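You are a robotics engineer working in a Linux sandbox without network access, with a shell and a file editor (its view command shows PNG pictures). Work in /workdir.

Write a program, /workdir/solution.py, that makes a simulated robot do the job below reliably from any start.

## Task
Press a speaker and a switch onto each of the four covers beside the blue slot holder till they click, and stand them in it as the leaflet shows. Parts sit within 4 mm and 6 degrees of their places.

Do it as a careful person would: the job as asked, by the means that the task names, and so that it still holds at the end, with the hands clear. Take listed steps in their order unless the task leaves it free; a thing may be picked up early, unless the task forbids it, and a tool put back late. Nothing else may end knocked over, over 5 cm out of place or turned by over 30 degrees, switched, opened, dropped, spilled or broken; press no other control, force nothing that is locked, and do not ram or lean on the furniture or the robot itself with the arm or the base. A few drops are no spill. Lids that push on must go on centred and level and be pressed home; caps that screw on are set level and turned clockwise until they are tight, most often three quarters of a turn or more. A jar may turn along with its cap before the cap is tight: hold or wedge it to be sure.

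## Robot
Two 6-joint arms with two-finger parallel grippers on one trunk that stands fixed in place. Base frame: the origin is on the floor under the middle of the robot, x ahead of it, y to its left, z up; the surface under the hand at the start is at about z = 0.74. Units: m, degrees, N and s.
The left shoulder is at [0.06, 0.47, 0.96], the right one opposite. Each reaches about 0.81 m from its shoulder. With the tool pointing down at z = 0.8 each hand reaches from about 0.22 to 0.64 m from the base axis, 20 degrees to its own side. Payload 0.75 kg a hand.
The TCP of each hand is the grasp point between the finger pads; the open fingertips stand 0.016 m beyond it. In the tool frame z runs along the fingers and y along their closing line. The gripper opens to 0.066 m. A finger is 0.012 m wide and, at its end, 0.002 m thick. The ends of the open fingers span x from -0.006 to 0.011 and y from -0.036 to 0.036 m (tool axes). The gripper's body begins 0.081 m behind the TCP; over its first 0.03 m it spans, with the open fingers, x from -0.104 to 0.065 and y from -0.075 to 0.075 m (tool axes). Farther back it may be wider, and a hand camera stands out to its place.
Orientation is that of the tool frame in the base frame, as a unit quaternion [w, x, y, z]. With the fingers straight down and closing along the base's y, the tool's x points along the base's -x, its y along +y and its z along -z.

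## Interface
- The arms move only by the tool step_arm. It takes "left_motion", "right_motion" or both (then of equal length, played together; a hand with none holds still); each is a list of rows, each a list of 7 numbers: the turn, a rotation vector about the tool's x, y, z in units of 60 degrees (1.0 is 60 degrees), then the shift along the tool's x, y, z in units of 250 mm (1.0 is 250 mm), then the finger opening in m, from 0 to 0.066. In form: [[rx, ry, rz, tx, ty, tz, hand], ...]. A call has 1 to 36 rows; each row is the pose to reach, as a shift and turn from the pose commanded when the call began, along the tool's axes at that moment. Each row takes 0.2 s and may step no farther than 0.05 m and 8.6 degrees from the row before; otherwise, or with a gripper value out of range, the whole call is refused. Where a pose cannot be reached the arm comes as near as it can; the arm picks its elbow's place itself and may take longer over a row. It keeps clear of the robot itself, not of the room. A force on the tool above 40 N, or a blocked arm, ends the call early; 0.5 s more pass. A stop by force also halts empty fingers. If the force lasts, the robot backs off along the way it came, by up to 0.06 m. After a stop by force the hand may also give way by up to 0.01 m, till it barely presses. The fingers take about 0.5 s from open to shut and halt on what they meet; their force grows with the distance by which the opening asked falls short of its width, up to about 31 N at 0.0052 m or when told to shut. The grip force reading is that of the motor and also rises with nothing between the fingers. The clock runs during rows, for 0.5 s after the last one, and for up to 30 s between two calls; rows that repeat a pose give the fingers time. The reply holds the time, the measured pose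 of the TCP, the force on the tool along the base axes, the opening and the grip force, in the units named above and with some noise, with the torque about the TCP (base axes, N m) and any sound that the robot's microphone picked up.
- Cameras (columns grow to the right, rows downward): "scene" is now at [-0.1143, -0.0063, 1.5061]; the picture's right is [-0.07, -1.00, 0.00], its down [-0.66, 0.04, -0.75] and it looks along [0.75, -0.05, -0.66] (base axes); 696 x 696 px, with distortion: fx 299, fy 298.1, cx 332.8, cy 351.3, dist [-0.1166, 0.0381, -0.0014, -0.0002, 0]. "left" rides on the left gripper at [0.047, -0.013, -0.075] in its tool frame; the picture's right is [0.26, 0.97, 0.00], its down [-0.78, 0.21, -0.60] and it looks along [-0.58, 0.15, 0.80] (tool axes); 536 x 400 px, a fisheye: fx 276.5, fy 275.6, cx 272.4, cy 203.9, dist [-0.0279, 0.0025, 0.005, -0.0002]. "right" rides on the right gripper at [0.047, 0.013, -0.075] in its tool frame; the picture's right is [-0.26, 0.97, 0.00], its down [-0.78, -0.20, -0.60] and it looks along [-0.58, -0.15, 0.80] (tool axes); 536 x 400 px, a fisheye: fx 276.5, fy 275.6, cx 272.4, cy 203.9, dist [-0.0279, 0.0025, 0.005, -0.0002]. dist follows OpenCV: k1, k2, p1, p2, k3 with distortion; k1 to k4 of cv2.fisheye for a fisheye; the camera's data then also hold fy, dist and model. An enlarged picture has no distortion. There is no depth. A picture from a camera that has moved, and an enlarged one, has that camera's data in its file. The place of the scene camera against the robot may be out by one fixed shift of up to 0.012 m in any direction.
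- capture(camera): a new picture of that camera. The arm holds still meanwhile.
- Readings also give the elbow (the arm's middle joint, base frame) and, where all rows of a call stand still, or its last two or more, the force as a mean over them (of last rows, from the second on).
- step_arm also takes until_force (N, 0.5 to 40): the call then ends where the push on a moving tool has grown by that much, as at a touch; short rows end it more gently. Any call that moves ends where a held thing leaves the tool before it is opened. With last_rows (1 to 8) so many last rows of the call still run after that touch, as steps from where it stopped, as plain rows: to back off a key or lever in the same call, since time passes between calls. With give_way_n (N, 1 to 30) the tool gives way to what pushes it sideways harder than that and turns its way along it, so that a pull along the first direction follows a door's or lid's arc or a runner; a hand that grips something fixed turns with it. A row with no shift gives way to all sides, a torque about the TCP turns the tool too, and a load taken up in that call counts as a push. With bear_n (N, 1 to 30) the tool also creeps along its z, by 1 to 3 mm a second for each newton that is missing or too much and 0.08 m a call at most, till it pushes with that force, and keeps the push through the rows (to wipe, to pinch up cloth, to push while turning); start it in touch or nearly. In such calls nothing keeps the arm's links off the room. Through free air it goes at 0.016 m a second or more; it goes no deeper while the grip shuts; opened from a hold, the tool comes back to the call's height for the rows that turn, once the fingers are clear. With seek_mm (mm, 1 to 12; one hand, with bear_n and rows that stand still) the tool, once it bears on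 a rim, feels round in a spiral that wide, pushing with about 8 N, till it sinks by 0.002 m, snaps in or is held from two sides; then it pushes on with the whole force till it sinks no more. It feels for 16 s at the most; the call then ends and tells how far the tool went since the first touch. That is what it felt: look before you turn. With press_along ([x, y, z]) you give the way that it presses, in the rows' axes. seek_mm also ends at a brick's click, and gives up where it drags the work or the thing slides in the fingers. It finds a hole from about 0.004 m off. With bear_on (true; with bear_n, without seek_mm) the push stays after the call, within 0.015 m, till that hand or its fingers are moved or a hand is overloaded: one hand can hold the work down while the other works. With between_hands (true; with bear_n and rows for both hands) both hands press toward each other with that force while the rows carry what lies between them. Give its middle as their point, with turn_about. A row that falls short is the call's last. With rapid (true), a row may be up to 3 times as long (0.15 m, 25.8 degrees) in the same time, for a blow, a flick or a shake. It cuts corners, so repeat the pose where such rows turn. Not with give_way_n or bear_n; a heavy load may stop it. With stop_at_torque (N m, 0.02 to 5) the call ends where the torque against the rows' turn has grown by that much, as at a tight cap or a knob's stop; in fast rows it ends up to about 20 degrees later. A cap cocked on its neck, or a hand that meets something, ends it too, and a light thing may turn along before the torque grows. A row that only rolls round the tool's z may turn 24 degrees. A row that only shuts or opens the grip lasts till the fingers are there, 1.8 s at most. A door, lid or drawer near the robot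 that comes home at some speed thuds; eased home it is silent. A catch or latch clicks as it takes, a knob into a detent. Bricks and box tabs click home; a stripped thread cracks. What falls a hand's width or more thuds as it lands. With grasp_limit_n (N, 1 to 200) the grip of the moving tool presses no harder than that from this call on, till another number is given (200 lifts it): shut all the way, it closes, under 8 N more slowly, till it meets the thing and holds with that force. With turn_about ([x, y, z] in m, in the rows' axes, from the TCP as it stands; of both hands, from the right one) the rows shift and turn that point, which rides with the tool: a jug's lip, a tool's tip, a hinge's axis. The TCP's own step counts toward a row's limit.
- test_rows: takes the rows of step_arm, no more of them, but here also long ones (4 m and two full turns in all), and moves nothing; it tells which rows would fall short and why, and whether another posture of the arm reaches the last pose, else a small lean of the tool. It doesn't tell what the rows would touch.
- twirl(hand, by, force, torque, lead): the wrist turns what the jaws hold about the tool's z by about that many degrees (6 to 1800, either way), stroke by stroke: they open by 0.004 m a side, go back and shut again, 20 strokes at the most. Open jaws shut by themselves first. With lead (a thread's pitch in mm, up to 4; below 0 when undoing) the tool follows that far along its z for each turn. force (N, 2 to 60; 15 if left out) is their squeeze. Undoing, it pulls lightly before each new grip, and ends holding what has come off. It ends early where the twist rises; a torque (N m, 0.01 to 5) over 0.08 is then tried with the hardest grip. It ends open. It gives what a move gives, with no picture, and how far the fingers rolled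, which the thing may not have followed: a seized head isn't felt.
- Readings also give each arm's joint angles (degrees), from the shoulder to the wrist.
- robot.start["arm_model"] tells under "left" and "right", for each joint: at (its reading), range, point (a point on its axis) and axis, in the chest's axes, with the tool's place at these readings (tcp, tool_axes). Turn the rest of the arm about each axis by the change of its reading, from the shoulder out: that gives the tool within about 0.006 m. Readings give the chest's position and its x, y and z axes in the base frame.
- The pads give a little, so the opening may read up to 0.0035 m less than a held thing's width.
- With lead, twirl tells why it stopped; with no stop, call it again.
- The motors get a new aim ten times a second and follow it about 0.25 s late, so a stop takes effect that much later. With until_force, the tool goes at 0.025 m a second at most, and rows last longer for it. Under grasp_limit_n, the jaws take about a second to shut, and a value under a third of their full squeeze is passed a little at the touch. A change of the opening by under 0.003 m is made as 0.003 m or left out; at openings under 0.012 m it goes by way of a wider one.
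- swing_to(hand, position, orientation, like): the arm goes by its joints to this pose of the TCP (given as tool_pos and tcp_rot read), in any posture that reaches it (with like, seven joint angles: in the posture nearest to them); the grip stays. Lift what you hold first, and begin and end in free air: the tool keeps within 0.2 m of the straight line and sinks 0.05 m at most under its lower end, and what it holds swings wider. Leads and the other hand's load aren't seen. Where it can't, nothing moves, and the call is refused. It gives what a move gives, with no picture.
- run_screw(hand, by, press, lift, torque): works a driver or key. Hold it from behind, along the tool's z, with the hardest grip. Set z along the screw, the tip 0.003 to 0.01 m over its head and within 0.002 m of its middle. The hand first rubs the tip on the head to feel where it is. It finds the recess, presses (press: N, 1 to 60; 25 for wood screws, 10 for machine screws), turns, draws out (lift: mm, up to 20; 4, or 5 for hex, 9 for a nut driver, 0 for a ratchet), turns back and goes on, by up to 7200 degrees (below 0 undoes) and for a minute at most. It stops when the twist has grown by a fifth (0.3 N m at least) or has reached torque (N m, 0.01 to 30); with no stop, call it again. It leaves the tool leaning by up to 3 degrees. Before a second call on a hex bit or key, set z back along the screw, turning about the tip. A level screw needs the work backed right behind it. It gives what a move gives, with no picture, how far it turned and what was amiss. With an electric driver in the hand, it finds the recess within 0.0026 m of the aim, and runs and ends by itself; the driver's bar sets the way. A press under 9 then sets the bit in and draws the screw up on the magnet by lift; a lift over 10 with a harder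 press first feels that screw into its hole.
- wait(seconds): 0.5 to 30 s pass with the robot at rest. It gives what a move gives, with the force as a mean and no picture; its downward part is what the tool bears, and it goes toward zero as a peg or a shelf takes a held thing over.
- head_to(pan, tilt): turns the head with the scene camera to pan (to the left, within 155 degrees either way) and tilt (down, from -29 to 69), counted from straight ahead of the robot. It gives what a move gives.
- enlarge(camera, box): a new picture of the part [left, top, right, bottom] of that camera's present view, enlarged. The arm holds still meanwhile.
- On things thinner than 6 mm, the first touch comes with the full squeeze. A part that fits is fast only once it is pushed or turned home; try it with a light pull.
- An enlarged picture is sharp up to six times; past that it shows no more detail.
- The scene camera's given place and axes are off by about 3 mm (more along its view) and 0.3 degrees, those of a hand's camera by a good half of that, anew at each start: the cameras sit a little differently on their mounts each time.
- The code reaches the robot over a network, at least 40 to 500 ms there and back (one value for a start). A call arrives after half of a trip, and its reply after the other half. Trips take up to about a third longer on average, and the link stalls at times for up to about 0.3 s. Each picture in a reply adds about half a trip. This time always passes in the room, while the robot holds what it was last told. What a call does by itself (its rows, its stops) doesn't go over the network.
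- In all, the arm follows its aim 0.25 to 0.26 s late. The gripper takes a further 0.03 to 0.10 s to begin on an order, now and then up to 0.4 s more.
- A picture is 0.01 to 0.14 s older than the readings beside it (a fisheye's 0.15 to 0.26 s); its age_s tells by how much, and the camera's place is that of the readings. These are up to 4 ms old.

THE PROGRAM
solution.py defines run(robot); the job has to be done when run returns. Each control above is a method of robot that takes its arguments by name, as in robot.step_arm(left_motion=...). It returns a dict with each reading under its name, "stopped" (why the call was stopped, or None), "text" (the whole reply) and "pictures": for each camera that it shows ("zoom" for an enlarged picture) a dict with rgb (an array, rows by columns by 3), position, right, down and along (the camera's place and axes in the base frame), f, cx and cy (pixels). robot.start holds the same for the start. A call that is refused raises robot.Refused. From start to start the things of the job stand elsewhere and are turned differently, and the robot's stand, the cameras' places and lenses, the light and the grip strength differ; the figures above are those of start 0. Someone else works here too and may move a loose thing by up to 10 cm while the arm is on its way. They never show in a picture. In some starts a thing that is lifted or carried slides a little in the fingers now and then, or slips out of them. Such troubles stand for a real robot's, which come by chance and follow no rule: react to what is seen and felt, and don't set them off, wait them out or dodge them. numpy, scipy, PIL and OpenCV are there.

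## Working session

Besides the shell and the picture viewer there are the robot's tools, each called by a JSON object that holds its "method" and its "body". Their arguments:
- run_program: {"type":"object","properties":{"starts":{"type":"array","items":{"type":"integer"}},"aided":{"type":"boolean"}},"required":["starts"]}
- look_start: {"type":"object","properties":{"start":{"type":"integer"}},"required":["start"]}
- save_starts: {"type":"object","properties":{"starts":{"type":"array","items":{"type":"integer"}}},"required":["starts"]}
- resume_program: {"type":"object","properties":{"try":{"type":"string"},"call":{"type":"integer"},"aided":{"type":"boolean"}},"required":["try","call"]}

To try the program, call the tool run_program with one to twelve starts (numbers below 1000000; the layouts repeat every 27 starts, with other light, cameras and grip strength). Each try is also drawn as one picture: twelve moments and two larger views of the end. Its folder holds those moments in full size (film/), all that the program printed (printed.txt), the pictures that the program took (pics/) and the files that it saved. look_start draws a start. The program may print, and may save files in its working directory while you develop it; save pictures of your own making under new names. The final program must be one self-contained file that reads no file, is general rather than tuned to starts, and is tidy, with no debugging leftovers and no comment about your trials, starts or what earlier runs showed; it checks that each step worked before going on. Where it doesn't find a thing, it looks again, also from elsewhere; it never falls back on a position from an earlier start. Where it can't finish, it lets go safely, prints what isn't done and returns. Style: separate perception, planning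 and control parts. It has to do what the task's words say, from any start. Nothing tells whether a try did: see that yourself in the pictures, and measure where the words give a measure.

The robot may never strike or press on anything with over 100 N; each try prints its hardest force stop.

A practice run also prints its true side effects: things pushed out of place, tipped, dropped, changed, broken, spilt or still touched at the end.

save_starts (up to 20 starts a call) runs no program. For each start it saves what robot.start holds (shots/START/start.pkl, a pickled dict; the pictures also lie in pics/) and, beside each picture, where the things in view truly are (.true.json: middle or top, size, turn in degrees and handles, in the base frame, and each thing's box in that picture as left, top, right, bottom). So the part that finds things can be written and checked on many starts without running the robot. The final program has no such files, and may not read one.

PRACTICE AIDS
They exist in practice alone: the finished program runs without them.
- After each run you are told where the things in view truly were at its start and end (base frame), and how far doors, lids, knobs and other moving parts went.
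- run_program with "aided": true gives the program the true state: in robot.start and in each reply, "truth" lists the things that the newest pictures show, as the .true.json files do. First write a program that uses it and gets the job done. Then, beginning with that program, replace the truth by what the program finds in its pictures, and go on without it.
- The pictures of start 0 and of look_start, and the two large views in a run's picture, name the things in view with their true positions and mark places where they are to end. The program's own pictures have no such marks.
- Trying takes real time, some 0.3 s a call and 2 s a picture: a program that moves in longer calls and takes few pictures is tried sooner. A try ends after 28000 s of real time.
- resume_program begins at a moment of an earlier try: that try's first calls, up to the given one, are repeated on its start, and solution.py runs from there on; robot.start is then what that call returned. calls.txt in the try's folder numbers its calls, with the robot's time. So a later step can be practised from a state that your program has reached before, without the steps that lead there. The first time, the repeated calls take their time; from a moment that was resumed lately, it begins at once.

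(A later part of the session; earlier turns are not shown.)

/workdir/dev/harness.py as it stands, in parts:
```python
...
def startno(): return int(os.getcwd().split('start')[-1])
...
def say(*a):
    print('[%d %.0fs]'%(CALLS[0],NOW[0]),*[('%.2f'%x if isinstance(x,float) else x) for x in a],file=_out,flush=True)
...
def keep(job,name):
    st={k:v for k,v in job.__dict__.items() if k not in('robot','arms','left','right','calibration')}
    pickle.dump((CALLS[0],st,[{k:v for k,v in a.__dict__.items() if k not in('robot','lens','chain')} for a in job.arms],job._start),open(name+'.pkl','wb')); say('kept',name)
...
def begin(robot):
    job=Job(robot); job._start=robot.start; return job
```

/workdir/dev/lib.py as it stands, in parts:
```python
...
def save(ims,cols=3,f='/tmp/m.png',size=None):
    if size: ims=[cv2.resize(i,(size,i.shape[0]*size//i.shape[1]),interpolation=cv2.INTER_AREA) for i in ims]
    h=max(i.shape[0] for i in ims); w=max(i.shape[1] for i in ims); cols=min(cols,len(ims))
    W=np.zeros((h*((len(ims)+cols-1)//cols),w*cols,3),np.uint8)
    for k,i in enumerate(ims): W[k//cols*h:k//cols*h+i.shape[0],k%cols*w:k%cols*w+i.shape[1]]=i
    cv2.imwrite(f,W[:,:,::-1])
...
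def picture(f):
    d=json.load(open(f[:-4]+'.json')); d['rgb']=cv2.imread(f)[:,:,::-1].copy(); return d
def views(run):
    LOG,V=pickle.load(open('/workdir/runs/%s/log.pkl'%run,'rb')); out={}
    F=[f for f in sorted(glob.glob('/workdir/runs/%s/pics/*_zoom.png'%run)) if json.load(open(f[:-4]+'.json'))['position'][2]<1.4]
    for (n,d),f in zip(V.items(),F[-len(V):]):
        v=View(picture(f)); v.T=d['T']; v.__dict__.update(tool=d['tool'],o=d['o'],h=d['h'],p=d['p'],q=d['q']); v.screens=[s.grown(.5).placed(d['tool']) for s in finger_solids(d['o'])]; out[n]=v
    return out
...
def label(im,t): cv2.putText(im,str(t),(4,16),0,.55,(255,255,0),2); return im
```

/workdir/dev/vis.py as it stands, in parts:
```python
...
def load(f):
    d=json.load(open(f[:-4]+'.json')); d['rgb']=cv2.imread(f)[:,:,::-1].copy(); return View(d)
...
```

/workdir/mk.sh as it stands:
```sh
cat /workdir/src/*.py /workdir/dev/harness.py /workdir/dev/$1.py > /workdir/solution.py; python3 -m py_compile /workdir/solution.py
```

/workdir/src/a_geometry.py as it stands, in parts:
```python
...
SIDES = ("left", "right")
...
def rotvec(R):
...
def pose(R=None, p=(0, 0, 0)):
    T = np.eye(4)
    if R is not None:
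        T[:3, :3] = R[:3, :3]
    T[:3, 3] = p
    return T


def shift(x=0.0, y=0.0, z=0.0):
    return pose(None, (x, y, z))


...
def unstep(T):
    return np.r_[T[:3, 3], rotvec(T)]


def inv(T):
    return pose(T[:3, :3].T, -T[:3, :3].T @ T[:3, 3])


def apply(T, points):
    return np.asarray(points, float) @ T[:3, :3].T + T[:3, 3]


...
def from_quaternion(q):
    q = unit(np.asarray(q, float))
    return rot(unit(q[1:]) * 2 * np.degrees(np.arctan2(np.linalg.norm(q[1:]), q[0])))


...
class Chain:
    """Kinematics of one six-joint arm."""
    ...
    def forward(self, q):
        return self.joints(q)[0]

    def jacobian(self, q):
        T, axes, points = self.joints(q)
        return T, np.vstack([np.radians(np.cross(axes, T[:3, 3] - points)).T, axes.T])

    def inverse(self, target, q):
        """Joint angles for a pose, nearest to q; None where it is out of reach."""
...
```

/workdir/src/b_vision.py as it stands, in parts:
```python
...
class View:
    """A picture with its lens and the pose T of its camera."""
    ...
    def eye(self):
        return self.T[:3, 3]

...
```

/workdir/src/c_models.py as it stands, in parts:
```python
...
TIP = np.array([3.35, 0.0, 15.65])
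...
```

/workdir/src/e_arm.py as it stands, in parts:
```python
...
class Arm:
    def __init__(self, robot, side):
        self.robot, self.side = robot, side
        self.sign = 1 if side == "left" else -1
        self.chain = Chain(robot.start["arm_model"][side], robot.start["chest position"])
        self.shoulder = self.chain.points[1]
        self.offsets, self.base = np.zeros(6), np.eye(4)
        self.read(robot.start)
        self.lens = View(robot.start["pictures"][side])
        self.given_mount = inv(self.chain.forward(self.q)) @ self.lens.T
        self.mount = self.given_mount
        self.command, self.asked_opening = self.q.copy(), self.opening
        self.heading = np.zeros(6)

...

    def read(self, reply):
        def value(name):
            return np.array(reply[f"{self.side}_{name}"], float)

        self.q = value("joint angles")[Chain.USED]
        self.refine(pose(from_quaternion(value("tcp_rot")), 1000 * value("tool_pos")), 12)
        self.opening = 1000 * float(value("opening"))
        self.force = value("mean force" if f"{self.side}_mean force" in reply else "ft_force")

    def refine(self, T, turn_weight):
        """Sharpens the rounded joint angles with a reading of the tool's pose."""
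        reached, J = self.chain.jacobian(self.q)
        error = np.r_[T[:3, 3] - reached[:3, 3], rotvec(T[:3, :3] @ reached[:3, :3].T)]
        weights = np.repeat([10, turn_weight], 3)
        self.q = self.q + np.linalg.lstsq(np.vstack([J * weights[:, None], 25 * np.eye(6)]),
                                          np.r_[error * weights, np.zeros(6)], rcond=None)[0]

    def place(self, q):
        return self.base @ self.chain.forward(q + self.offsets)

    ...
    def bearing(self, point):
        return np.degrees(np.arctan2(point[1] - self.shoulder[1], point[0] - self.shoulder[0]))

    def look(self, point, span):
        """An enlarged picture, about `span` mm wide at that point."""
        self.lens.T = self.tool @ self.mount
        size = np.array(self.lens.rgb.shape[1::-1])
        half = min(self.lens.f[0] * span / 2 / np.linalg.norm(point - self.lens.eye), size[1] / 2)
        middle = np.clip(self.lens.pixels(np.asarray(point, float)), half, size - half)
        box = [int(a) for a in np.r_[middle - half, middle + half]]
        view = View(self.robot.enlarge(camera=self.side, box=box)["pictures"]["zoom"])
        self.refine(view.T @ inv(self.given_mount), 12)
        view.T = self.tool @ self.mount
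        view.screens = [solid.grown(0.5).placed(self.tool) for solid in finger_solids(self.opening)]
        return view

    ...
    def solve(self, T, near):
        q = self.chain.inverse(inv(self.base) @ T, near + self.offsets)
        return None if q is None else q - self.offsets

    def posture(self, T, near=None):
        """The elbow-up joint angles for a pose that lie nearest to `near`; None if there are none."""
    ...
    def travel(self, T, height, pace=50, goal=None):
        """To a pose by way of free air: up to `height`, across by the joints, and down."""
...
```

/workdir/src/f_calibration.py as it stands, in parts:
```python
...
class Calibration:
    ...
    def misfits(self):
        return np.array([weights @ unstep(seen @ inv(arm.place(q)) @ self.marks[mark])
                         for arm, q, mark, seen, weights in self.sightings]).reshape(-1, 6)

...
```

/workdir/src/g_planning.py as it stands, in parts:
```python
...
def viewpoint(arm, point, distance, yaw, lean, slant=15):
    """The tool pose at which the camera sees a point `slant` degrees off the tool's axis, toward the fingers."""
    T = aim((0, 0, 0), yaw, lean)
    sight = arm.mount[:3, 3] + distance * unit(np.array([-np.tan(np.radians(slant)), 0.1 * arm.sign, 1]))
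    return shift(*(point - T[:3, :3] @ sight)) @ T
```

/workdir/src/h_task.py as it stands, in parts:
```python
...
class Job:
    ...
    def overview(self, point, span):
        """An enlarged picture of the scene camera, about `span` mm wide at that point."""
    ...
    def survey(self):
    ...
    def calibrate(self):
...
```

```bash
cd /workdir && sed -n 76,84p runs/013_start0/calls.txt | cut -c1-300; cat > dev/a3.py <<'E'
exec(open('dev/lib.py').read())
run=sys.argv[1]
LOG,V=pickle.load(open('runs/%s/log.pkl'%run,'rb')); n,st,arms,start=pickle.load(open('runs/%s/cal.pkl'%run,'rb'))
K={h:Chain(start['arm_model'][h],start['chest position']) for h in SIDES}; A={a['side']:a for a in arms}
F=[f for f in sorted(glob.glob('runs/%s/pics/*_zoom.png'%run)) if json.load(open(f[:-4]+'.json'))['position'][2]<1.4]
for (n,d),f in zip(V.items(),F):
    h=d['h']; l=[x for x in LOG if x['call']<n and x['h']==h][-1]; T=View(picture(f)).T@inv(A[h]['given_mount'])
    print(n,h[0],'dq',d['q']-l['q'],'cam-read',unstep(inv(K[h].forward(l['q']))@T))
print(open(F[-1][:-4]+'.json').read())
E
python3 dev/a3.py 013_start0
```

```text
76 118.0 s step_arm
77 118.8 s step_arm
78 119.7 s step_arm
79 120.5 s step_arm
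80 121.7 s step_arm
81 122.5 s step_arm
82 122.6 s enlarge
83 123.5 s step_arm
84 124.3 s step_arm
3 l dq [ 0.   -0.2   0.12 -0.   -0.03  0.02] cam-read [-0.13 -0.44 -1.15  0.01 -0.04 -0.05]
7 r dq [ 0.03 -0.05  0.02 -0.   -0.02  0.  ] cam-read [-0.18  0.31 -0.21 -0.01  0.01 -0.01]
16 l dq [ 0.06 -0.   -0.04  0.01 -0.04  0.01] cam-read [-0.4  -0.73 -0.2  -0.02 -0.11  0.02]
18 l dq [ 0.05 -0.05 -0.04  0.01 -0.01  0.01] cam-read [ 0.03 -0.48 -0.86  0.07 -0.05 -0.03]
20 l dq [ 0.02 -0.05  0.01  0.01  0.04  0.01] cam-read [ 0.05  0.08 -0.56  0.04  0.01 -0.03]
22 l dq [ 0.03 -0.04 -0.07  0.02 -0.04  0.01] cam-read [-0.6  -0.46 -0.74  0.06 -0.12  0.  ]
24 l dq [ 0.1  -0.05  0.02  0.05  0.04  0.02] cam-read [-1.25 -0.51 -0.04 -0.02 -0.1  -0.02]
26 l dq [ 0.03 -0.09  0.05  0.01  0.03  0.01] cam-read [-0.18 -0.39 -0.76  0.   -0.11 -0.03]
29 r dq [0.05 0.01 0.   0.03 0.01 0.01] cam-read [ 0.07  0.43  0.06 -0.02  0.06  0.03]
31 r dq [-0.01 -0.03  0.03 -0.    0.03 -0.  ] cam-read [-0.09 -0.34 -0.11  0.03 -0.01 -0.  ]
33 r dq [-0.   -0.02 -0.02 -0.01 -0.    0.  ] cam-read [-0.2   0.12 -0.21  0.01 -0.02  0.01]
35 r dq [ 0.06 -0.01  0.02  0.03  0.02  0.02] cam-read [ 0.2   0.7  -0.   -0.01  0.07  0.03]
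37 r dq [ 0.04 -0.05  0.06  0.01  0.07  0.01] cam-read [-0.46  0.72 -0.1  -0.11  0.    0.02]
39 r dq [ 0.04  0.    0.01 -0.01 -0.   -0.01] cam-read [ 0.11  0.36 -0.   -0.02 -0.01 -0.07]
45 r dq [-0.01  0.02  0.02 -0.01  0.01  0.  ] cam-read [-0.25 -0.01  0.36  0.01 -0.06  0.01]
59 r dq [ 0.05 -0.02  0.03  0.03  0.04  0.01] cam-read [-0.12  0.64 -0.15 -0.07  0.04 -0.  ]
62 l dq [-0.01 -0.01 -0.03  0.   -0.02  0.01] cam-read [-0.3  -0.17 -0.29  0.03 -0.03 -0.06]
69 l dq [ 0.   -0.04 -0.02 -0.01  0.   -0.  ] cam-read [-0.16 -0.2  -0.47 -0.01 -0.06  0.01]
72 l dq [ 0.   -0.01 -0.05  0.01 -0.03  0.01] cam-read [-0.23 -0.4  -0.32  0.03 -0.   -0.06]
74 l dq [ 0.1  -0.06  0.05  0.05  0.08  0.02] cam-read [-1.34  0.25 -0.42 -0.1  -0.05  0.  ]
82 l dq [ 0.11 -0.12  0.03  0.06  0.07  0.01] cam-read [-1.29  0.54 -1.12 -0.12 -0.05  0.02]
89 l dq [ 0.1  -0.08  0.08  0.06  0.1   0.02] cam-read [-1.42 -0.03 -0.5  -0.08 -0.12 -0.02]
91 l dq [ 0.1  -0.09  0.09  0.06  0.1   0.02] cam-read [-1.45 -0.08 -0.51 -0.08 -0.13 -0.03]
94 l dq [ 0.11 -0.07  0.06  0.07  0.06  0.02] cam-read [-1.46  0.26 -0.44 -0.14 -0.06 -0.02]
112 l dq [ 0.1  -0.06  0.05  0.06  0.06  0.02] cam-read [-1.32  0.15 -0.32 -0.1  -0.1  -0.04]
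{"position": [0.3648, 0.003, 0.8816], "right": [0.2588, -0.9655, 0.0282], "down": [-0.7792, -0.1914, 0.5967], "along": [-0.5708, -0.1764, -0.8019], "f": 993.6, "cx": 237.1, "cy": 618.5, "age_s": 0.161}
```

```bash
cd /workdir && cat > dev/a4.py <<'E'
exec(open('dev/lib.py').read())
n,st,arms,start=pickle.load(open('runs/013_start0/cal.pkl','rb'))
K=Chain(start['arm_model']['left'],start['chest position'])
q=np.array([61.6,50.2,65.3,0.2,62.5,-118.4]); T=pose(from_quaternion([0.016,1.0,0.002,0.006]),[319,-10.6,777.3])
print(K.forward(q)[:3,3],unstep(inv(K.forward(q))@T),K.inverse(T,q)-q)
print(start['arm_model']['left']); print(start['chest position'],start['left_tool_pos'],start['left_tcp_rot'],start['left_joint angles']); print({k:v for k,v in start['pictures']['left'].items() if k!='rgb'})
print(arms[0]['given_mount'])
for s in range(8):
    S=pickle.load(open('shots/%d/start.pkl'%s,'rb')); K=Chain(S['arm_model']['left'],S['chest position']); T=pose(from_quaternion(S['left_tcp_rot']),1000*np.array(S['left_tool_pos']))
    print(unstep(inv(K.forward(np.array(S['left_joint angles'])[K.USED]))@T),(inv(T)@View(S['pictures']['left']).T)[:3,3],S['pictures']['left'].get('age_s'),K.points[1],K.points[0])
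E
python3 dev/a4.py
```

```text
[319.09 -11.06 777.54] [-0.09 -0.47  0.22  0.02 -0.07 -0.1 ] [-0.03 -0.04  0.12  0.06 -0.04  0.03]
{'at': [51.31, 14.05, 0.0, 83.74, 0.01, 82.92, 51.18], 'range': [[-175.0, 175.0], [-104.0, 70.0], [0.0, 0.0], [2.0, 178.0], [-175.0, 175.0], [-105.0, 126.0], [-175.0, 175.0]], 'point': [[0.06, 0.47, -0.048], [0.06, 0.47, 0.0], [0.06, 0.47, 0.0], [0.1416, 0.3681, 0.2766], [0.2655, 0.2134, 0.2495], [0.3275, 0.1361, 0.2359], [0.3266, 0.1371, 0.1312]], 'axis': [[0.0, 0.0, -1.0], [0.7805, 0.6252, 0.0], [0.0, 0.0, 0.0], [0.7805, 0.6252, 0.0], [-0.6194, 0.7733, 0.1355], [0.7805, 0.6252, -0.0002], [0.0078, -0.0095, 0.9999]], 'slides': [False, False, False, False, False, False, False], 'tcp': [0.326, 0.138, 0.0362], 'tool_axes': [[-1.0, 0.0014, 0.0071], [0.0015, 1.0, 0.0095], [-0.0071, 0.0095, -0.9999]]}
[-0.0001, -0.0002, 0.96] [0.3261, 0.138, 0.9963] [-0.003, 0.001, 1.0, 0.004] [51.3, 14.0, 0.0, 83.7, 0.0, 82.9, 51.2]
{'position': array([0.28, 0.12, 1.07]), 'right': array([-0.25,  0.97,  0.01]), 'down': array([0.78, 0.2 , 0.59]), 'along': array([ 0.57,  0.16, -0.81]), 'f': 276.5, 'cx': 272.4, 'cy': 203.9, 'fy': 275.6, 'dist': array([-0.03,  0.  ,  0.01, -0.  ]), 'model': 'fisheye', 'age_s': 0.164}
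[[  0.26  -0.78  -0.58  47.98]
 [  0.97   0.21   0.15 -12.41]
 [  0.    -0.6    0.8  -74.37]
 [  0.     0.     0.     1.  ]]
[0.01 0.29 0.48 0.01 0.01 0.06] [ 47.92 -12.6  -74.42] 0.164 [ 59.9 469.8 960. ] [ 59.9 469.8 912. ]
[ 0.28 -0.21  0.35 -0.03  0.07  0.06] [ 47.67 -11.95 -74.54] 0.168 [ 60.1 470.  960. ] [ 60.1 470.  912. ]
[-0.08 -0.33  0.12 -0.1  -0.01  0.06] [ 47.77 -12.65 -74.75] 0.179 [ 60.1 470.1 960.1] [ 60.1 470.1 912. ]
[ 0.2   0.17 -0.25 -0.08 -0.04  0.06] [ 47.27 -12.84 -74.7 ] 0.189 [ 60.  469.8 960. ] [ 60.  469.8 911.9]
[ 0.24  0.35 -0.08 -0.06 -0.09  0.04] [ 47.55 -12.5  -74.87] 0.207 [ 60.1 469.9 960.1] [ 60.1 469.9 912.1]
[ 0.07  0.15 -0.3   0.01 -0.1  -0.06] [ 47.5  -12.35 -75.1 ] 0.24 [ 60.1 469.9 959.9] [ 60.1 469.9 911.8]
[-0.03  0.08  0.18 -0.07  0.02 -0.05] [ 47.1  -12.8  -74.78] 0.196 [ 59.9 469.8 960.1] [ 59.9 469.8 912.1]
[ 0.19  0.42  0.13 -0.12  0.04 -0.04] [ 47.77 -12.35 -74.94] 0.211 [ 60.  469.8 959.9] [ 60.  469.8 911.8]
```

```bash
cd /workdir && python3 - <<'E'
p='src/e_arm.py'; s=open(p).read()
s=s.replace("        self.refine(view.T @ inv(self.given_mount), 12)\n","")
s=s.replace('''        self.given_mount = inv(self.chain.forward(self.q)) @ self.lens.T
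        self.mount = self.given_mount
''','''        self.mount = inv(self.tool) @ self.lens.T
''')
a=s.index("    def read("); b=s.index("    def place(")
s=s[:a]+'''    def read(self, reply):
        """Takes in a reply; the tool's pose in it sharpens the rounded joint angles."""
        def value(name):
            return np.array(reply[f"{self.side}_{name}"], float)

        q, T = value("joint angles")[Chain.USED], pose(from_quaternion(value("tcp_rot")), 1000 * value("tool_pos"))
        reached, J = self.chain.jacobian(q)
        error = np.r_[T[:3, 3] - reached[:3, 3], rotvec(T[:3, :3] @ reached[:3, :3].T)]
        self.q = q + np.linalg.solve(J.T @ J + 4 * np.eye(6), J.T @ error)
        self.opening = 1000 * float(value("opening"))
        self.force = value("mean force" if f"{self.side}_mean force" in reply else "ft_force")

'''+s[b:]
open(p,'w').write(s)
E
cat >> dev/harness.py <<'E'
def truth(name): return [t for t in json.load(open('/workdir/shots/%d/pics/000_scene.true.json'%(startno()%27)))['things'] if name in t['name']]
def tipat(T): return T@shift(*-TIP)
E
cat > dev/x7.py <<'E'
def experiment(robot):
    job=begin(robot); job.survey(); job.calibrate(); c=job.calibration; L,R=job.arms
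    for a,v in zip(job.arms,c.values[:24].reshape(2,12)): say(a.side,v)
    say('misfit',np.linalg.norm(c.misfits(),axis=1))
    job.overview(apply(job.holder,(-60,-200,0)),330); job.overview(apply(job.holder,(100,-200,0)),330)
    keep(job,'cal')
    for t in truth('switch'):
        p=1000*np.array(t['centre'])
        for roll in (20,-50):
            for lean in (0,10,20,30):
                T=viewpoint(L,p,140,L.bearing(p)+roll,lean,20)
                if L.posture(T) is not None: break
            L.travel(T,800); L.look(p,60)
    say(list(robot.last.keys()),robot.last['text'])
E
sh mk.sh x7
```

```text
(no output)
```

{"method": "run_program", "body": {"starts": [1,5,6,8,11,14,17,19]}}

```text
start 1: the program ran to its end; ended at 105 s after 62 calls; force stops 0; side effects: none; picture: runs/014_start1/film.png
truly, at the start (base frame, m): bare safe cover middle [0.417, -0.116, 0.749], turned -85.0 degrees; bare safe cover middle [0.413, -0.292, 0.749], turned -70.0 degrees; bare safe cover middle [0.599, -0.071, 0.749], turned -10.0 degrees; bare safe cover middle [0.643, -0.284, 0.749], turned -44.0 degrees; green safe speaker middle [0.403, 0.166, 0.756], turned -86.0 degrees; silver power switch middle [0.332, 0.141, 0.747], turned -150.0 degrees; green safe speaker middle [0.406, 0.13, 0.756], turned -86.0 degrees; silver power switch middle [0.297, 0.098, 0.743], turned -163.0 degrees; green safe speaker middle [0.408, 0.094, 0.756], turned -86.0 degrees; silver power switch middle [0.337, -0.014, 0.743], turned -168.0 degrees; green safe speaker middle [0.411, 0.058, 0.756], turned -86.0 degrees; silver power switch middle [0.369, 0.056, 0.757], turned -86.0 degrees; white parts board middle [0.385, 0.111, 0.747], turned -86.0 degrees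; grey tray middle [0.415, 0.305, 0.751], turned -90.0 degrees
truly, at the end (base frame, m): bare safe cover middle [0.417, -0.116, 0.749], turned -85.0 degrees; bare safe cover middle [0.413, -0.292, 0.749], turned -70.0 degrees; bare safe cover middle [0.599, -0.071, 0.749], turned -10.0 degrees; bare safe cover middle [0.643, -0.284, 0.749], turned -44.0 degrees; green safe speaker middle [0.403, 0.166, 0.756], turned -86.0 degrees; silver power switch middle [0.332, 0.141, 0.747], turned -150.0 degrees; green safe speaker middle [0.406, 0.13, 0.756], turned -86.0 degrees; silver power switch middle [0.297, 0.098, 0.743], turned -163.0 degrees; green safe speaker middle [0.408, 0.094, 0.756], turned -86.0 degrees; silver power switch middle [0.337, -0.014, 0.743], turned -168.0 degrees; green safe speaker middle [0.411, 0.058, 0.756], turned -86.0 degrees; silver power switch middle [0.369, 0.056, 0.757], turned -86.0 degrees; white parts board middle [0.385, 0.111, 0.747], turned -86.0 degrees; grey tray middle [0.415, 0.305, 0.751], turned -90.0 degrees; green circuit board middle [0.535, -0.467, 0.752], turned -90.0 degrees; red door shell middle [0.535, -0.634, 0.748], turned -90.0 degrees

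start 5: the program ran to its end; ended at 90 s after 62 calls; force stops 0; side effects: none; picture: runs/014_start5/film.png
truly, at the start (base frame, m): bare safe cover middle [0.385, -0.058, 0.749], turned -85.0 degrees; bare safe cover middle [0.393, -0.211, 0.749], turned -93.0 degrees; bare safe cover middle [0.599, -0.056, 0.749], turned -93.0 degrees; bare safe cover middle [0.594, -0.21, 0.749], turned -93.0 degrees; green safe speaker middle [0.403, 0.165, 0.756], turned -92.0 degrees; silver power switch middle [0.361, 0.166, 0.757], turned -92.0 degrees; green safe speaker middle [0.402, 0.129, 0.756], turned -92.0 degrees; silver power switch middle [0.301, 0.211, 0.743], turned 30.0 degrees; green safe speaker middle [0.401, 0.093, 0.756], turned -92.0 degrees; silver power switch middle [0.331, 0.097, 0.747], turned -170.0 degrees; green safe speaker middle [0.4, 0.057, 0.756], turned -92.0 degrees; silver power switch middle [0.305, 0.049, 0.743], turned -52.0 degrees; grey tray middle [0.415, 0.305, 0.751], turned -90.0 degrees; white parts board middle [0.38, 0.112, 0.747], turned -92.0 degrees; green test cell middle [0.66, 0.34, 0.765], turned -90.0 degrees; green test cell middle [0.615, 0.43, 0.765], turned -90.0 degrees
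truly, at the end (base frame, m): bare safe cover middle [0.385, -0.058, 0.749], turned -85.0 degrees; bare safe cover middle [0.393, -0.211, 0.749], turned -93.0 degrees; bare safe cover middle [0.599, -0.056, 0.749], turned -93.0 degrees; bare safe cover middle [0.594, -0.21, 0.749], turned -93.0 degrees; green safe speaker middle [0.403, 0.165, 0.756], turned -92.0 degrees; silver power switch middle [0.361, 0.166, 0.757], turned -92.0 degrees; green safe speaker middle [0.402, 0.129, 0.756], turned -92.0 degrees; silver power switch middle [0.301, 0.211, 0.743], turned 30.0 degrees; green safe speaker middle [0.401, 0.093, 0.756], turned -92.0 degrees; silver power switch middle [0.331, 0.097, 0.747], turned -170.0 degrees; green safe speaker middle [0.4, 0.057, 0.756], turned -92.0 degrees; silver power switch middle [0.305, 0.049, 0.743], turned -52.0 degrees; white parts board middle [0.38, 0.112, 0.747], turned -92.0 degrees; grey tray middle [0.415, 0.305, 0.751], turned -90.0 degrees; green circuit board middle [0.535, -0.467, 0.752], turned -90.0 degrees; red door shell middle [0.535, -0.634, 0.748], turned -90.0 degrees

start 6: the program ran to its end; ended at 20 s after 15 calls; force stops 0; side effects: none; picture: runs/014_start6/film.png
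truly, at the start (base frame, m): bare safe cover middle [0.344, -0.006, 0.749], turned -93.0 degrees; bare safe cover middle [0.332, -0.153, 0.749], turned -88.0 degrees; bare safe cover middle [0.541, -0.026, 0.749], turned -129.0 degrees; bare safe cover middle [0.563, -0.238, 0.749], turned 68.0 degrees; green safe speaker middle [0.36, 0.219, 0.756], turned -85.0 degrees; silver power switch middle [0.299, 0.205, 0.749], turned 175.0 degrees; green safe speaker middle [0.363, 0.183, 0.756], turned -85.0 degrees; silver power switch middle [0.252, 0.284, 0.743], turned -168.0 degrees; green safe speaker middle [0.366, 0.147, 0.756], turned -85.0 degrees; silver power switch middle [0.311, 0.096, 0.752], turned -81.0 degrees; green safe speaker middle [0.369, 0.111, 0.756], turned -85.0 degrees; silver power switch middle [0.258, 0.1, 0.743], turned 21.0 degrees; grey tray middle [0.365, 0.355, 0.751], turned -90.0 degrees; white parts board middle [0.342, 0.163, 0.747], turned -85.0 degrees; green test cell middle [0.61, 0.39, 0.765], turned -90.0 degrees; green test cell middle [0.565, 0.48, 0.765], turned -90.0 degrees
truly, at the end (base frame, m): bare safe cover middle [0.344, -0.006, 0.749], turned -93.0 degrees; bare safe cover middle [0.332, -0.153, 0.749], turned -88.0 degrees; bare safe cover middle [0.541, -0.026, 0.749], turned -129.0 degrees; bare safe cover middle [0.563, -0.238, 0.749], turned 68.0 degrees; green safe speaker middle [0.36, 0.219, 0.756], turned -85.0 degrees; silver power switch middle [0.299, 0.205, 0.749], turned 175.0 degrees; green safe speaker middle [0.363, 0.183, 0.756], turned -85.0 degrees; silver power switch middle [0.252, 0.284, 0.743], turned -168.0 degrees; green safe speaker middle [0.366, 0.147, 0.756], turned -85.0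 degrees; silver power switch middle [0.311, 0.096, 0.752], turned -81.0 degrees; green safe speaker middle [0.369, 0.111, 0.756], turned -85.0 degrees; silver power switch middle [0.258, 0.1, 0.743], turned 21.0 degrees; yellow cloth middle [0.402, 0.587, 0.756], its own corners [[0.371, 0.669, 0.741], [0.322, 0.581, 0.76], [0.366, 0.483, 0.741], [0.487, 0.593, 0.741]], 30% lying open; green test cell middle [0.565, 0.48, 0.765], turned -90.0 degrees; black loupe middle [0.565, 0.54, 0.755], turned -90.0 degrees; grey tray middle [0.365, 0.355, 0.751], turned -90.0 degrees
LS[0]+=1; NOW[0]=r.get('time',NOW[0]); s.last=r
           ~~~~~~~~~~~~^^
Refused: row 2 steps farther than a row can; nothing moved

start 8: the program ran to its end; ended at 117 s after 62 calls; force stops 0; side effects: none; picture: runs/014_start8/film.png
truly, at the start (base frame, m): bare safe cover middle [0.343, -0.014, 0.749], turned -95.0 degrees; bare safe cover middle [0.355, -0.165, 0.749], turned -90.0 degrees; bare safe cover middle [0.543, -0.031, 0.749], turned -99.0 degrees; bare safe cover middle [0.533, -0.248, 0.749], turned -73.0 degrees; green safe speaker middle [0.357, 0.206, 0.756], turned -93.0 degrees; silver power switch middle [0.317, 0.232, 0.748], turned 87.0 degrees; green safe speaker middle [0.355, 0.17, 0.756], turned -93.0 degrees; silver power switch middle [0.287, 0.185, 0.747], turned 177.0 degrees; green safe speaker middle [0.353, 0.134, 0.756], turned -93.0 degrees; silver power switch middle [0.314, 0.112, 0.75], turned 111.0 degrees; green safe speaker middle [0.351, 0.099, 0.756], turned -93.0 degrees; silver power switch middle [0.253, 0.087, 0.743], turned 131.0 degrees; white parts board middle [0.332, 0.154, 0.747], turned -93.0 degrees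; grey tray middle [0.365, 0.355, 0.751], turned -90.0 degrees; green test cell middle [0.61, 0.39, 0.765], turned -90.0 degrees; green test cell middle [0.565, 0.48, 0.765], turned -90.0 degrees
truly, at the end (base frame, m): bare safe cover middle [0.343, -0.014, 0.749], turned -95.0 degrees; bare safe cover middle [0.355, -0.165, 0.749], turned -90.0 degrees; bare safe cover middle [0.543, -0.031, 0.749], turned -99.0 degrees; bare safe cover middle [0.533, -0.248, 0.749], turned -73.0 degrees; green safe speaker middle [0.357, 0.206, 0.756], turned -93.0 degrees; silver power switch middle [0.317, 0.232, 0.748], turned 87.0 degrees; green safe speaker middle [0.355, 0.17, 0.756], turned -93.0 degrees; silver power switch middle [0.287, 0.185, 0.747], turned 177.0 degrees; green safe speaker middle [0.353, 0.134, 0.756], turned -93.0 degrees; silver power switch middle [0.314, 0.112, 0.75], turned 111.0 degrees; green safe speaker middle [0.351, 0.099, 0.756], turned -93.0 degrees; silver power switch middle [0.253, 0.087, 0.743], turned 131.0 degrees; white parts board middle [0.332, 0.154, 0.747], turned -93.0 degrees; grey tray middle [0.365, 0.355, 0.751], turned -90.0 degrees; green circuit board middle [0.485, -0.417, 0.752], turned -90.0 degrees

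start 11: the program ran to its end; ended at 100 s after 62 calls; force stops 0; side effects: none; picture: runs/014_start11/film.png
truly, at the start (base frame, m): bare safe cover middle [0.429, -0.048, 0.749], turned -93.0 degrees; bare safe cover middle [0.379, -0.234, 0.749], turned 3.0 degrees; bare safe cover middle [0.625, -0.07, 0.749], turned -46.0 degrees; bare safe cover middle [0.597, -0.275, 0.749], turned -127.0 degrees; green safe speaker middle [0.414, 0.18, 0.756], turned -92.0 degrees; silver power switch middle [0.37, 0.147, 0.755], turned -4.0 degrees; green safe speaker middle [0.413, 0.144, 0.756], turned -92.0 degrees; silver power switch middle [0.304, 0.072, 0.743], turned -55.0 degrees; green safe speaker middle [0.412, 0.108, 0.756], turned -92.0 degrees; silver power switch middle [0.37, 0.11, 0.757], turned -92.0 degrees; green safe speaker middle [0.411, 0.072, 0.756], turned -92.0 degrees; silver power switch middle [0.374, 0.052, 0.748], turned -92.0 degrees; white parts board middle [0.391, 0.127, 0.747], turned -92.0 degrees; grey tray middle [0.415, 0.305, 0.751], turned -90.0 degrees
truly, at the end (base frame, m): bare safe cover middle [0.429, -0.048, 0.749], turned -93.0 degrees; bare safe cover middle [0.379, -0.234, 0.749], turned 3.0 degrees; bare safe cover middle [0.625, -0.07, 0.749], turned -46.0 degrees; bare safe cover middle [0.597, -0.275, 0.749], turned -127.0 degrees; green safe speaker middle [0.414, 0.18, 0.756], turned -92.0 degrees; silver power switch middle [0.37, 0.147, 0.755], turned -4.0 degrees; green safe speaker middle [0.413, 0.144, 0.756], turned -92.0 degrees; silver power switch middle [0.304, 0.072, 0.743], turned -55.0 degrees; green safe speaker middle [0.412, 0.108, 0.756], turned -92.0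 degrees; silver power switch middle [0.37, 0.11, 0.757], turned -92.0 degrees; green safe speaker middle [0.411, 0.072, 0.756], turned -92.0 degrees; silver power switch middle [0.374, 0.052, 0.748], turned -92.0 degrees; white parts board middle [0.391, 0.127, 0.747], turned -92.0 degrees; green circuit board middle [0.535, -0.467, 0.752], turned -90.0 degrees; grey tray middle [0.415, 0.305, 0.751], turned -90.0 degrees; silver face plate middle [0.7, -0.468, 0.749], turned -90.0 degrees

start 14: the program ran to its end; ended at 101 s after 62 calls; force stops 0; side effects: none; picture: runs/014_start14/film.png
truly, at the start (base frame, m): bare safe cover middle [0.356, -0.132, 0.749], turned -93.0 degrees; bare safe cover middle [0.42, -0.34, 0.749], turned -39.0 degrees; bare safe cover middle [0.527, -0.107, 0.749], turned -91.0 degrees; bare safe cover middle [0.625, -0.255, 0.749], turned 90.0 degrees; green safe speaker middle [0.364, 0.096, 0.756], turned -90.0 degrees; silver power switch middle [0.322, 0.097, 0.757], turned -90.0 degrees; green safe speaker middle [0.364, 0.06, 0.756], turned -90.0 degrees; silver power switch middle [0.325, 0.032, 0.752], turned 144.0 degrees; green safe speaker middle [0.364, 0.024, 0.756], turned -90.0 degrees; silver power switch middle [0.265, 0.066, 0.743], turned 106.0 degrees; green safe speaker middle [0.363, -0.012, 0.756], turned -90.0 degrees; silver power switch middle [0.321, -0.011, 0.757], turned -90.0 degrees; white parts board middle [0.342, 0.043, 0.747], turned -90.0 degrees; grey tray middle [0.365, 0.255, 0.751], turned -90.0 degrees; green circuit board middle [0.485, -0.517, 0.752], turned -90.0 degrees; green test cell middle [0.61, 0.29, 0.765], turned -90.0 degrees
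truly, at the end (base frame, m): bare safe cover middle [0.356, -0.132, 0.749], turned -93.0 degrees; bare safe cover middle [0.42, -0.34, 0.749], turned -39.0 degrees; bare safe cover middle [0.527, -0.107, 0.749], turned -91.0 degrees; bare safe cover middle [0.625, -0.255, 0.749], turned 90.0 degrees; green safe speaker middle [0.364, 0.096, 0.756], turned -90.0 degrees; silver power switch middle [0.322, 0.097, 0.757], turned -90.0 degrees; green safe speaker middle [0.364, 0.06, 0.756], turned -90.0 degrees; silver power switch middle [0.325, 0.032, 0.752], turned 144.0 degrees; green safe speaker middle [0.364, 0.024, 0.756], turned -90.0 degrees; silver power switch middle [0.273, 0.029, 0.743], turned 107.0 degrees; green safe speaker middle [0.363, -0.012, 0.756], turned -90.0 degrees; silver power switch middle [0.321, -0.011, 0.757], turned -90.0 degrees; white parts board middle [0.342, 0.043, 0.747], turned -90.0 degrees; green circuit board middle [0.485, -0.517, 0.752], turned -90.0 degrees; grey tray middle [0.365, 0.255, 0.751], turned -90.0 degrees; red door shell middle [0.485, -0.684, 0.748], turned -90.0 degrees

start 17: the program ran to its end; ended at 94 s after 62 calls; force stops 0; side effects: none; picture: runs/014_start17/film.png
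truly, at the start (base frame, m): bare safe cover middle [0.405, -0.06, 0.749], turned -90.0 degrees; bare safe cover middle [0.408, -0.256, 0.749], turned 164.0 degrees; bare safe cover middle [0.633, -0.069, 0.749], turned -93.0 degrees; bare safe cover middle [0.619, -0.265, 0.749], turned 143.0 degrees; green safe speaker middle [0.42, 0.152, 0.756], turned -92.0 degrees; silver power switch middle [0.378, 0.153, 0.757], turned -92.0 degrees; green safe speaker middle [0.419, 0.116, 0.756], turned -92.0 degrees; silver power switch middle [0.372, 0.09, 0.751], turned 41.0 degrees; green safe speaker middle [0.417, 0.08, 0.756], turned -92.0 degrees; silver power switch middle [0.319, 0.062, 0.743], turned -106.0 degrees; green safe speaker middle [0.416, 0.044, 0.756], turned -92.0 degrees; silver power switch middle [0.301, -0.036, 0.743], turned 67.0 degrees; white parts board middle [0.396, 0.099, 0.747], turned -92.0 degrees; grey tray middle [0.415, 0.305, 0.751], turned -90.0 degrees
truly, at the end (base frame, m): bare safe cover middle [0.405, -0.06, 0.749], turned -90.0 degrees; bare safe cover middle [0.408, -0.256, 0.749], turned 164.0 degrees; bare safe cover middle [0.633, -0.069, 0.749], turned -93.0 degrees; bare safe cover middle [0.619, -0.265, 0.749], turned 143.0 degrees; green safe speaker middle [0.42, 0.152, 0.756], turned -92.0 degrees; silver power switch middle [0.378, 0.153, 0.757], turned -92.0 degrees; green safe speaker middle [0.419, 0.116, 0.756], turned -92.0 degrees; silver power switch middle [0.372, 0.09, 0.751], turned 41.0 degrees; green safe speaker middle [0.417, 0.08, 0.756], turned -92.0 degrees; silver power switch middle [0.319, 0.062, 0.743], turned -106.0 degrees; green safe speaker middle [0.416, 0.044, 0.756], turned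 -92.0 degrees; silver power switch middle [0.301, -0.036, 0.743], turned 67.0 degrees; white parts board middle [0.396, 0.099, 0.747], turned -92.0 degrees; green circuit board middle [0.535, -0.467, 0.752], turned -90.0 degrees; red door shell middle [0.535, -0.634, 0.748], turned -90.0 degrees; grey tray middle [0.415, 0.305, 0.751], turned -90.0 degrees

start 19: the program ran to its end; ended at 111 s after 62 calls; force stops 0; side effects: none; picture: runs/014_start19/film.png
truly, at the start (base frame, m): bare safe cover middle [0.395, -0.007, 0.749], turned -92.0 degrees; bare safe cover middle [0.397, -0.164, 0.749], turned -91.0 degrees; bare safe cover middle [0.576, -0.036, 0.749], turned -95.0 degrees; bare safe cover middle [0.575, -0.197, 0.749], turned 98.0 degrees; green safe speaker middle [0.397, 0.214, 0.756], turned -90.0 degrees; silver power switch middle [0.357, 0.241, 0.744], turned 101.0 degrees; green safe speaker middle [0.397, 0.178, 0.756], turned -90.0 degrees; silver power switch middle [0.335, 0.19, 0.749], turned -132.0 degrees; green safe speaker middle [0.397, 0.142, 0.756], turned -90.0 degrees; silver power switch middle [0.355, 0.142, 0.757], turned -90.0 degrees; green safe speaker middle [0.397, 0.106, 0.756], turned -90.0 degrees; silver power switch middle [0.318, 0.102, 0.743], turned 97.0 degrees; white parts board middle [0.375, 0.16, 0.747], turned -90.0 degrees; grey tray middle [0.415, 0.355, 0.751], turned -90.0 degrees; green test cell middle [0.66, 0.39, 0.765], turned -90.0 degrees; green test cell middle [0.615, 0.48, 0.765], turned -90.0 degrees
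truly, at the end (base frame, m): bare safe cover middle [0.395, -0.007, 0.749], turned -92.0 degrees; bare safe cover middle [0.397, -0.164, 0.749], turned -91.0 degrees; bare safe cover middle [0.576, -0.036, 0.749], turned -95.0 degrees; bare safe cover middle [0.575, -0.197, 0.749], turned 98.0 degrees; green safe speaker middle [0.397, 0.214, 0.756], turned -90.0 degrees; silver power switch middle [0.357, 0.241, 0.744], turned 101.0 degrees; green safe speaker middle [0.397, 0.178, 0.756], turned -90.0 degrees; silver power switch middle [0.335, 0.19, 0.749], turned -132.0 degrees; green safe speaker middle [0.397, 0.142, 0.756], turned -90.0 degrees; silver power switch middle [0.355, 0.142, 0.757], turned -90.0 degrees; green safe speaker middle [0.397, 0.106, 0.756], turned -90.0 degrees; silver power switch middle [0.318, 0.102, 0.743], turned 97.0 degrees; white parts board middle [0.375, 0.16, 0.747], turned -90.0 degrees; grey tray middle [0.415, 0.355, 0.751], turned -90.0 degrees; green circuit board middle [0.535, -0.417, 0.752], turned -90.0 degrees; red door shell middle [0.535, -0.584, 0.748], turned -90.0 degrees
```

```bash
cd /workdir && tail -32 runs/014_start1/log.txt | cut -c1-260 | tail -12; grep -h "misfit\|left \[.*\]$\|right \[.*\]$" runs/014_start*/log.txt | grep -v " go " | cut -c1-150; cat > dev/t4.py <<'E'
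exec(open('dev/lib.py').read())
ims=[]
for s in (1,5,8,11,14,17,19):
    V=views('014_start%d'%s); ims+=[label(v.rgb.astype(np.uint8),'%d:%d'%(s,n)) for n,v in V.items() if n>45]
save(ims,8,size=200)
E
python3 dev/t4.py
```

```text
[40 73s] right [-0.97 -0.13  0.37  3.78 -0.14 -3.41 -0.11 -1.82  1.08  0.15 -0.21  0.03]
[40 73s] misfit [0.87 0.92 1.05 0.49 1.02 1.25 1.43 1.06 0.87 0.57 0.82 0.51]
[46 77s] kept cal
[47 81s]   go left [335. 140. 799.] err [-1.02  0.8  -1.39] [ 0.12  0.33 -0.13]
[49 84s]   go left [332. 138. 799.] err [-1.41  0.51 -0.12] [-0.09 -0.17 -0.13]
[51 88s]   go left [300.  97. 795.] err [-0.51 -0.48  0.26] [-0.04  0.1  -0.08]
[53 91s]   go left [297.  95. 795.] err [-0.78  0.51  0.59] [ 0.26 -0.   -0.12]
[55 94s]   go left [340. -15. 795.] err [-2.05  3.22 -4.8 ] [ 0.57  0.48 -0.1 ]
[57 98s]   go left [337. -17. 795.] err [0.03 0.   0.21] [ 0.15 -0.12 -0.13]
[59 102s]   go left [372.  55. 809.] err [-0.1   0.09  1.38] [-0.14  0.16 -0.32]
[61 105s]   go left [369.  53. 809.] err [-1.05  1.6  -3.11] [0.49 0.12 0.23]
[62 105s] ['stopped', 'text', '3.92 times; it has an f, cx and cy of its own', 'pictures'] 3.92 times; it has an f, cx and cy of its own
[40 73s] left [ 0.24  0.1  -0.38  0.71  0.04 -2.68 -0.74  1.08 -0.66 -0.56  0.18 -0.07]
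[40 73s] right [-0.97 -0.13  0.37  3.78 -0.14 -3.41 -0.11 -1.82  1.08  0.15 -0.21  0.03]
[40 73s] misfit [0.87 0.92 1.05 0.49 1.02 1.25 1.43 1.06 0.87 0.57 0.82 0.51]
[40 72s] left [ 0.09  0.25 -0.38  0.3   0.17 -1.97 -0.14 -0.39  0.06 -0.25  0.21  0.08]
[40 72s] right [-0.44 -0.05  0.28  0.77  0.66 -2.6   0.79  0.09  0.92  0.03 -0.09  0.05]
[40 72s] misfit [1.68 0.89 1.07 0.87 1.08 2.17 0.86 0.85 1.26 0.61 1.17 0.9 ]
[40 72s] left [ 0.02  0.39 -0.23  2.09 -1.12 -3.44 -2.85  0.53  1.62 -0.43 -0.13  0.55]
[40 72s] right [-1.59 -0.15 -0.09  2.88  3.48  5.03  2.59 -0.59 -0.14  0.31 -0.06  0.29]
[40 72s] misfit [1.8  0.91 1.14 0.72 1.48 4.44 1.18 1.65 1.82 0.68 2.3  2.4 ]
[40 67s] left [-0.48  0.08  0.13  1.97 -1.11 -0.43 -0.53 -0.46  0.7  -0.28 -0.05  0.32]
[40 67s] right [ 1.55  0.06  0.73 -4.91 -1.56 -1.59  0.71  0.98 -0.23 -0.34 -0.38  0.39]
[40 67s] misfit [0.9  0.79 2.01 0.68 0.5  1.86 0.79 0.85 2.05 0.81 1.22 0.74]
[40 78s] left [ 1.39  0.37 -0.17 -4.61  0.35 -1.64 -1.38 -1.63 -1.3   0.14  0.09  0.23]
[40 78s] right [ 0.54  0.26 -0.24 -2.36  1.76  0.73  1.54  2.45 -1.18 -0.13  0.11  0.08]
[40 78s] misfit [1.28 1.67 1.72 1.4  1.57 2.54 1.14 1.1  0.9  1.12 2.   2.23]
[40 65s] left [ 0.02  0.31 -0.16 -0.25 -0.1  -0.71 -0.61 -1.05  0.05 -0.28 -0.09  0.31]
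[40 65s] right [ 0.97  0.09  0.1  -2.38 -0.75  3.1   0.52  1.02 -0.61 -0.2  -0.24  0.19]
[40 65s] misfit [1.05 0.67 1.81 1.15 0.55 3.59 0.44 0.6  0.83 0.77 1.05 1.3 ]
[40 81s] left [-0.09  0.04  0.49 -0.3  -2.05  0.05  0.4   0.2   0.34 -0.16 -0.22 -0.1 ]
[40 81s] right [-0.68 -0.09 -0.25  2.8  -2.08  2.2  -1.14  0.06 -0.34  0.17  0.31 -0.44]
[40 81s] misfit [0.82 0.87 1.48 0.99 1.1  1.47 0.61 0.65 1.85 1.43 2.04 2.36]
```

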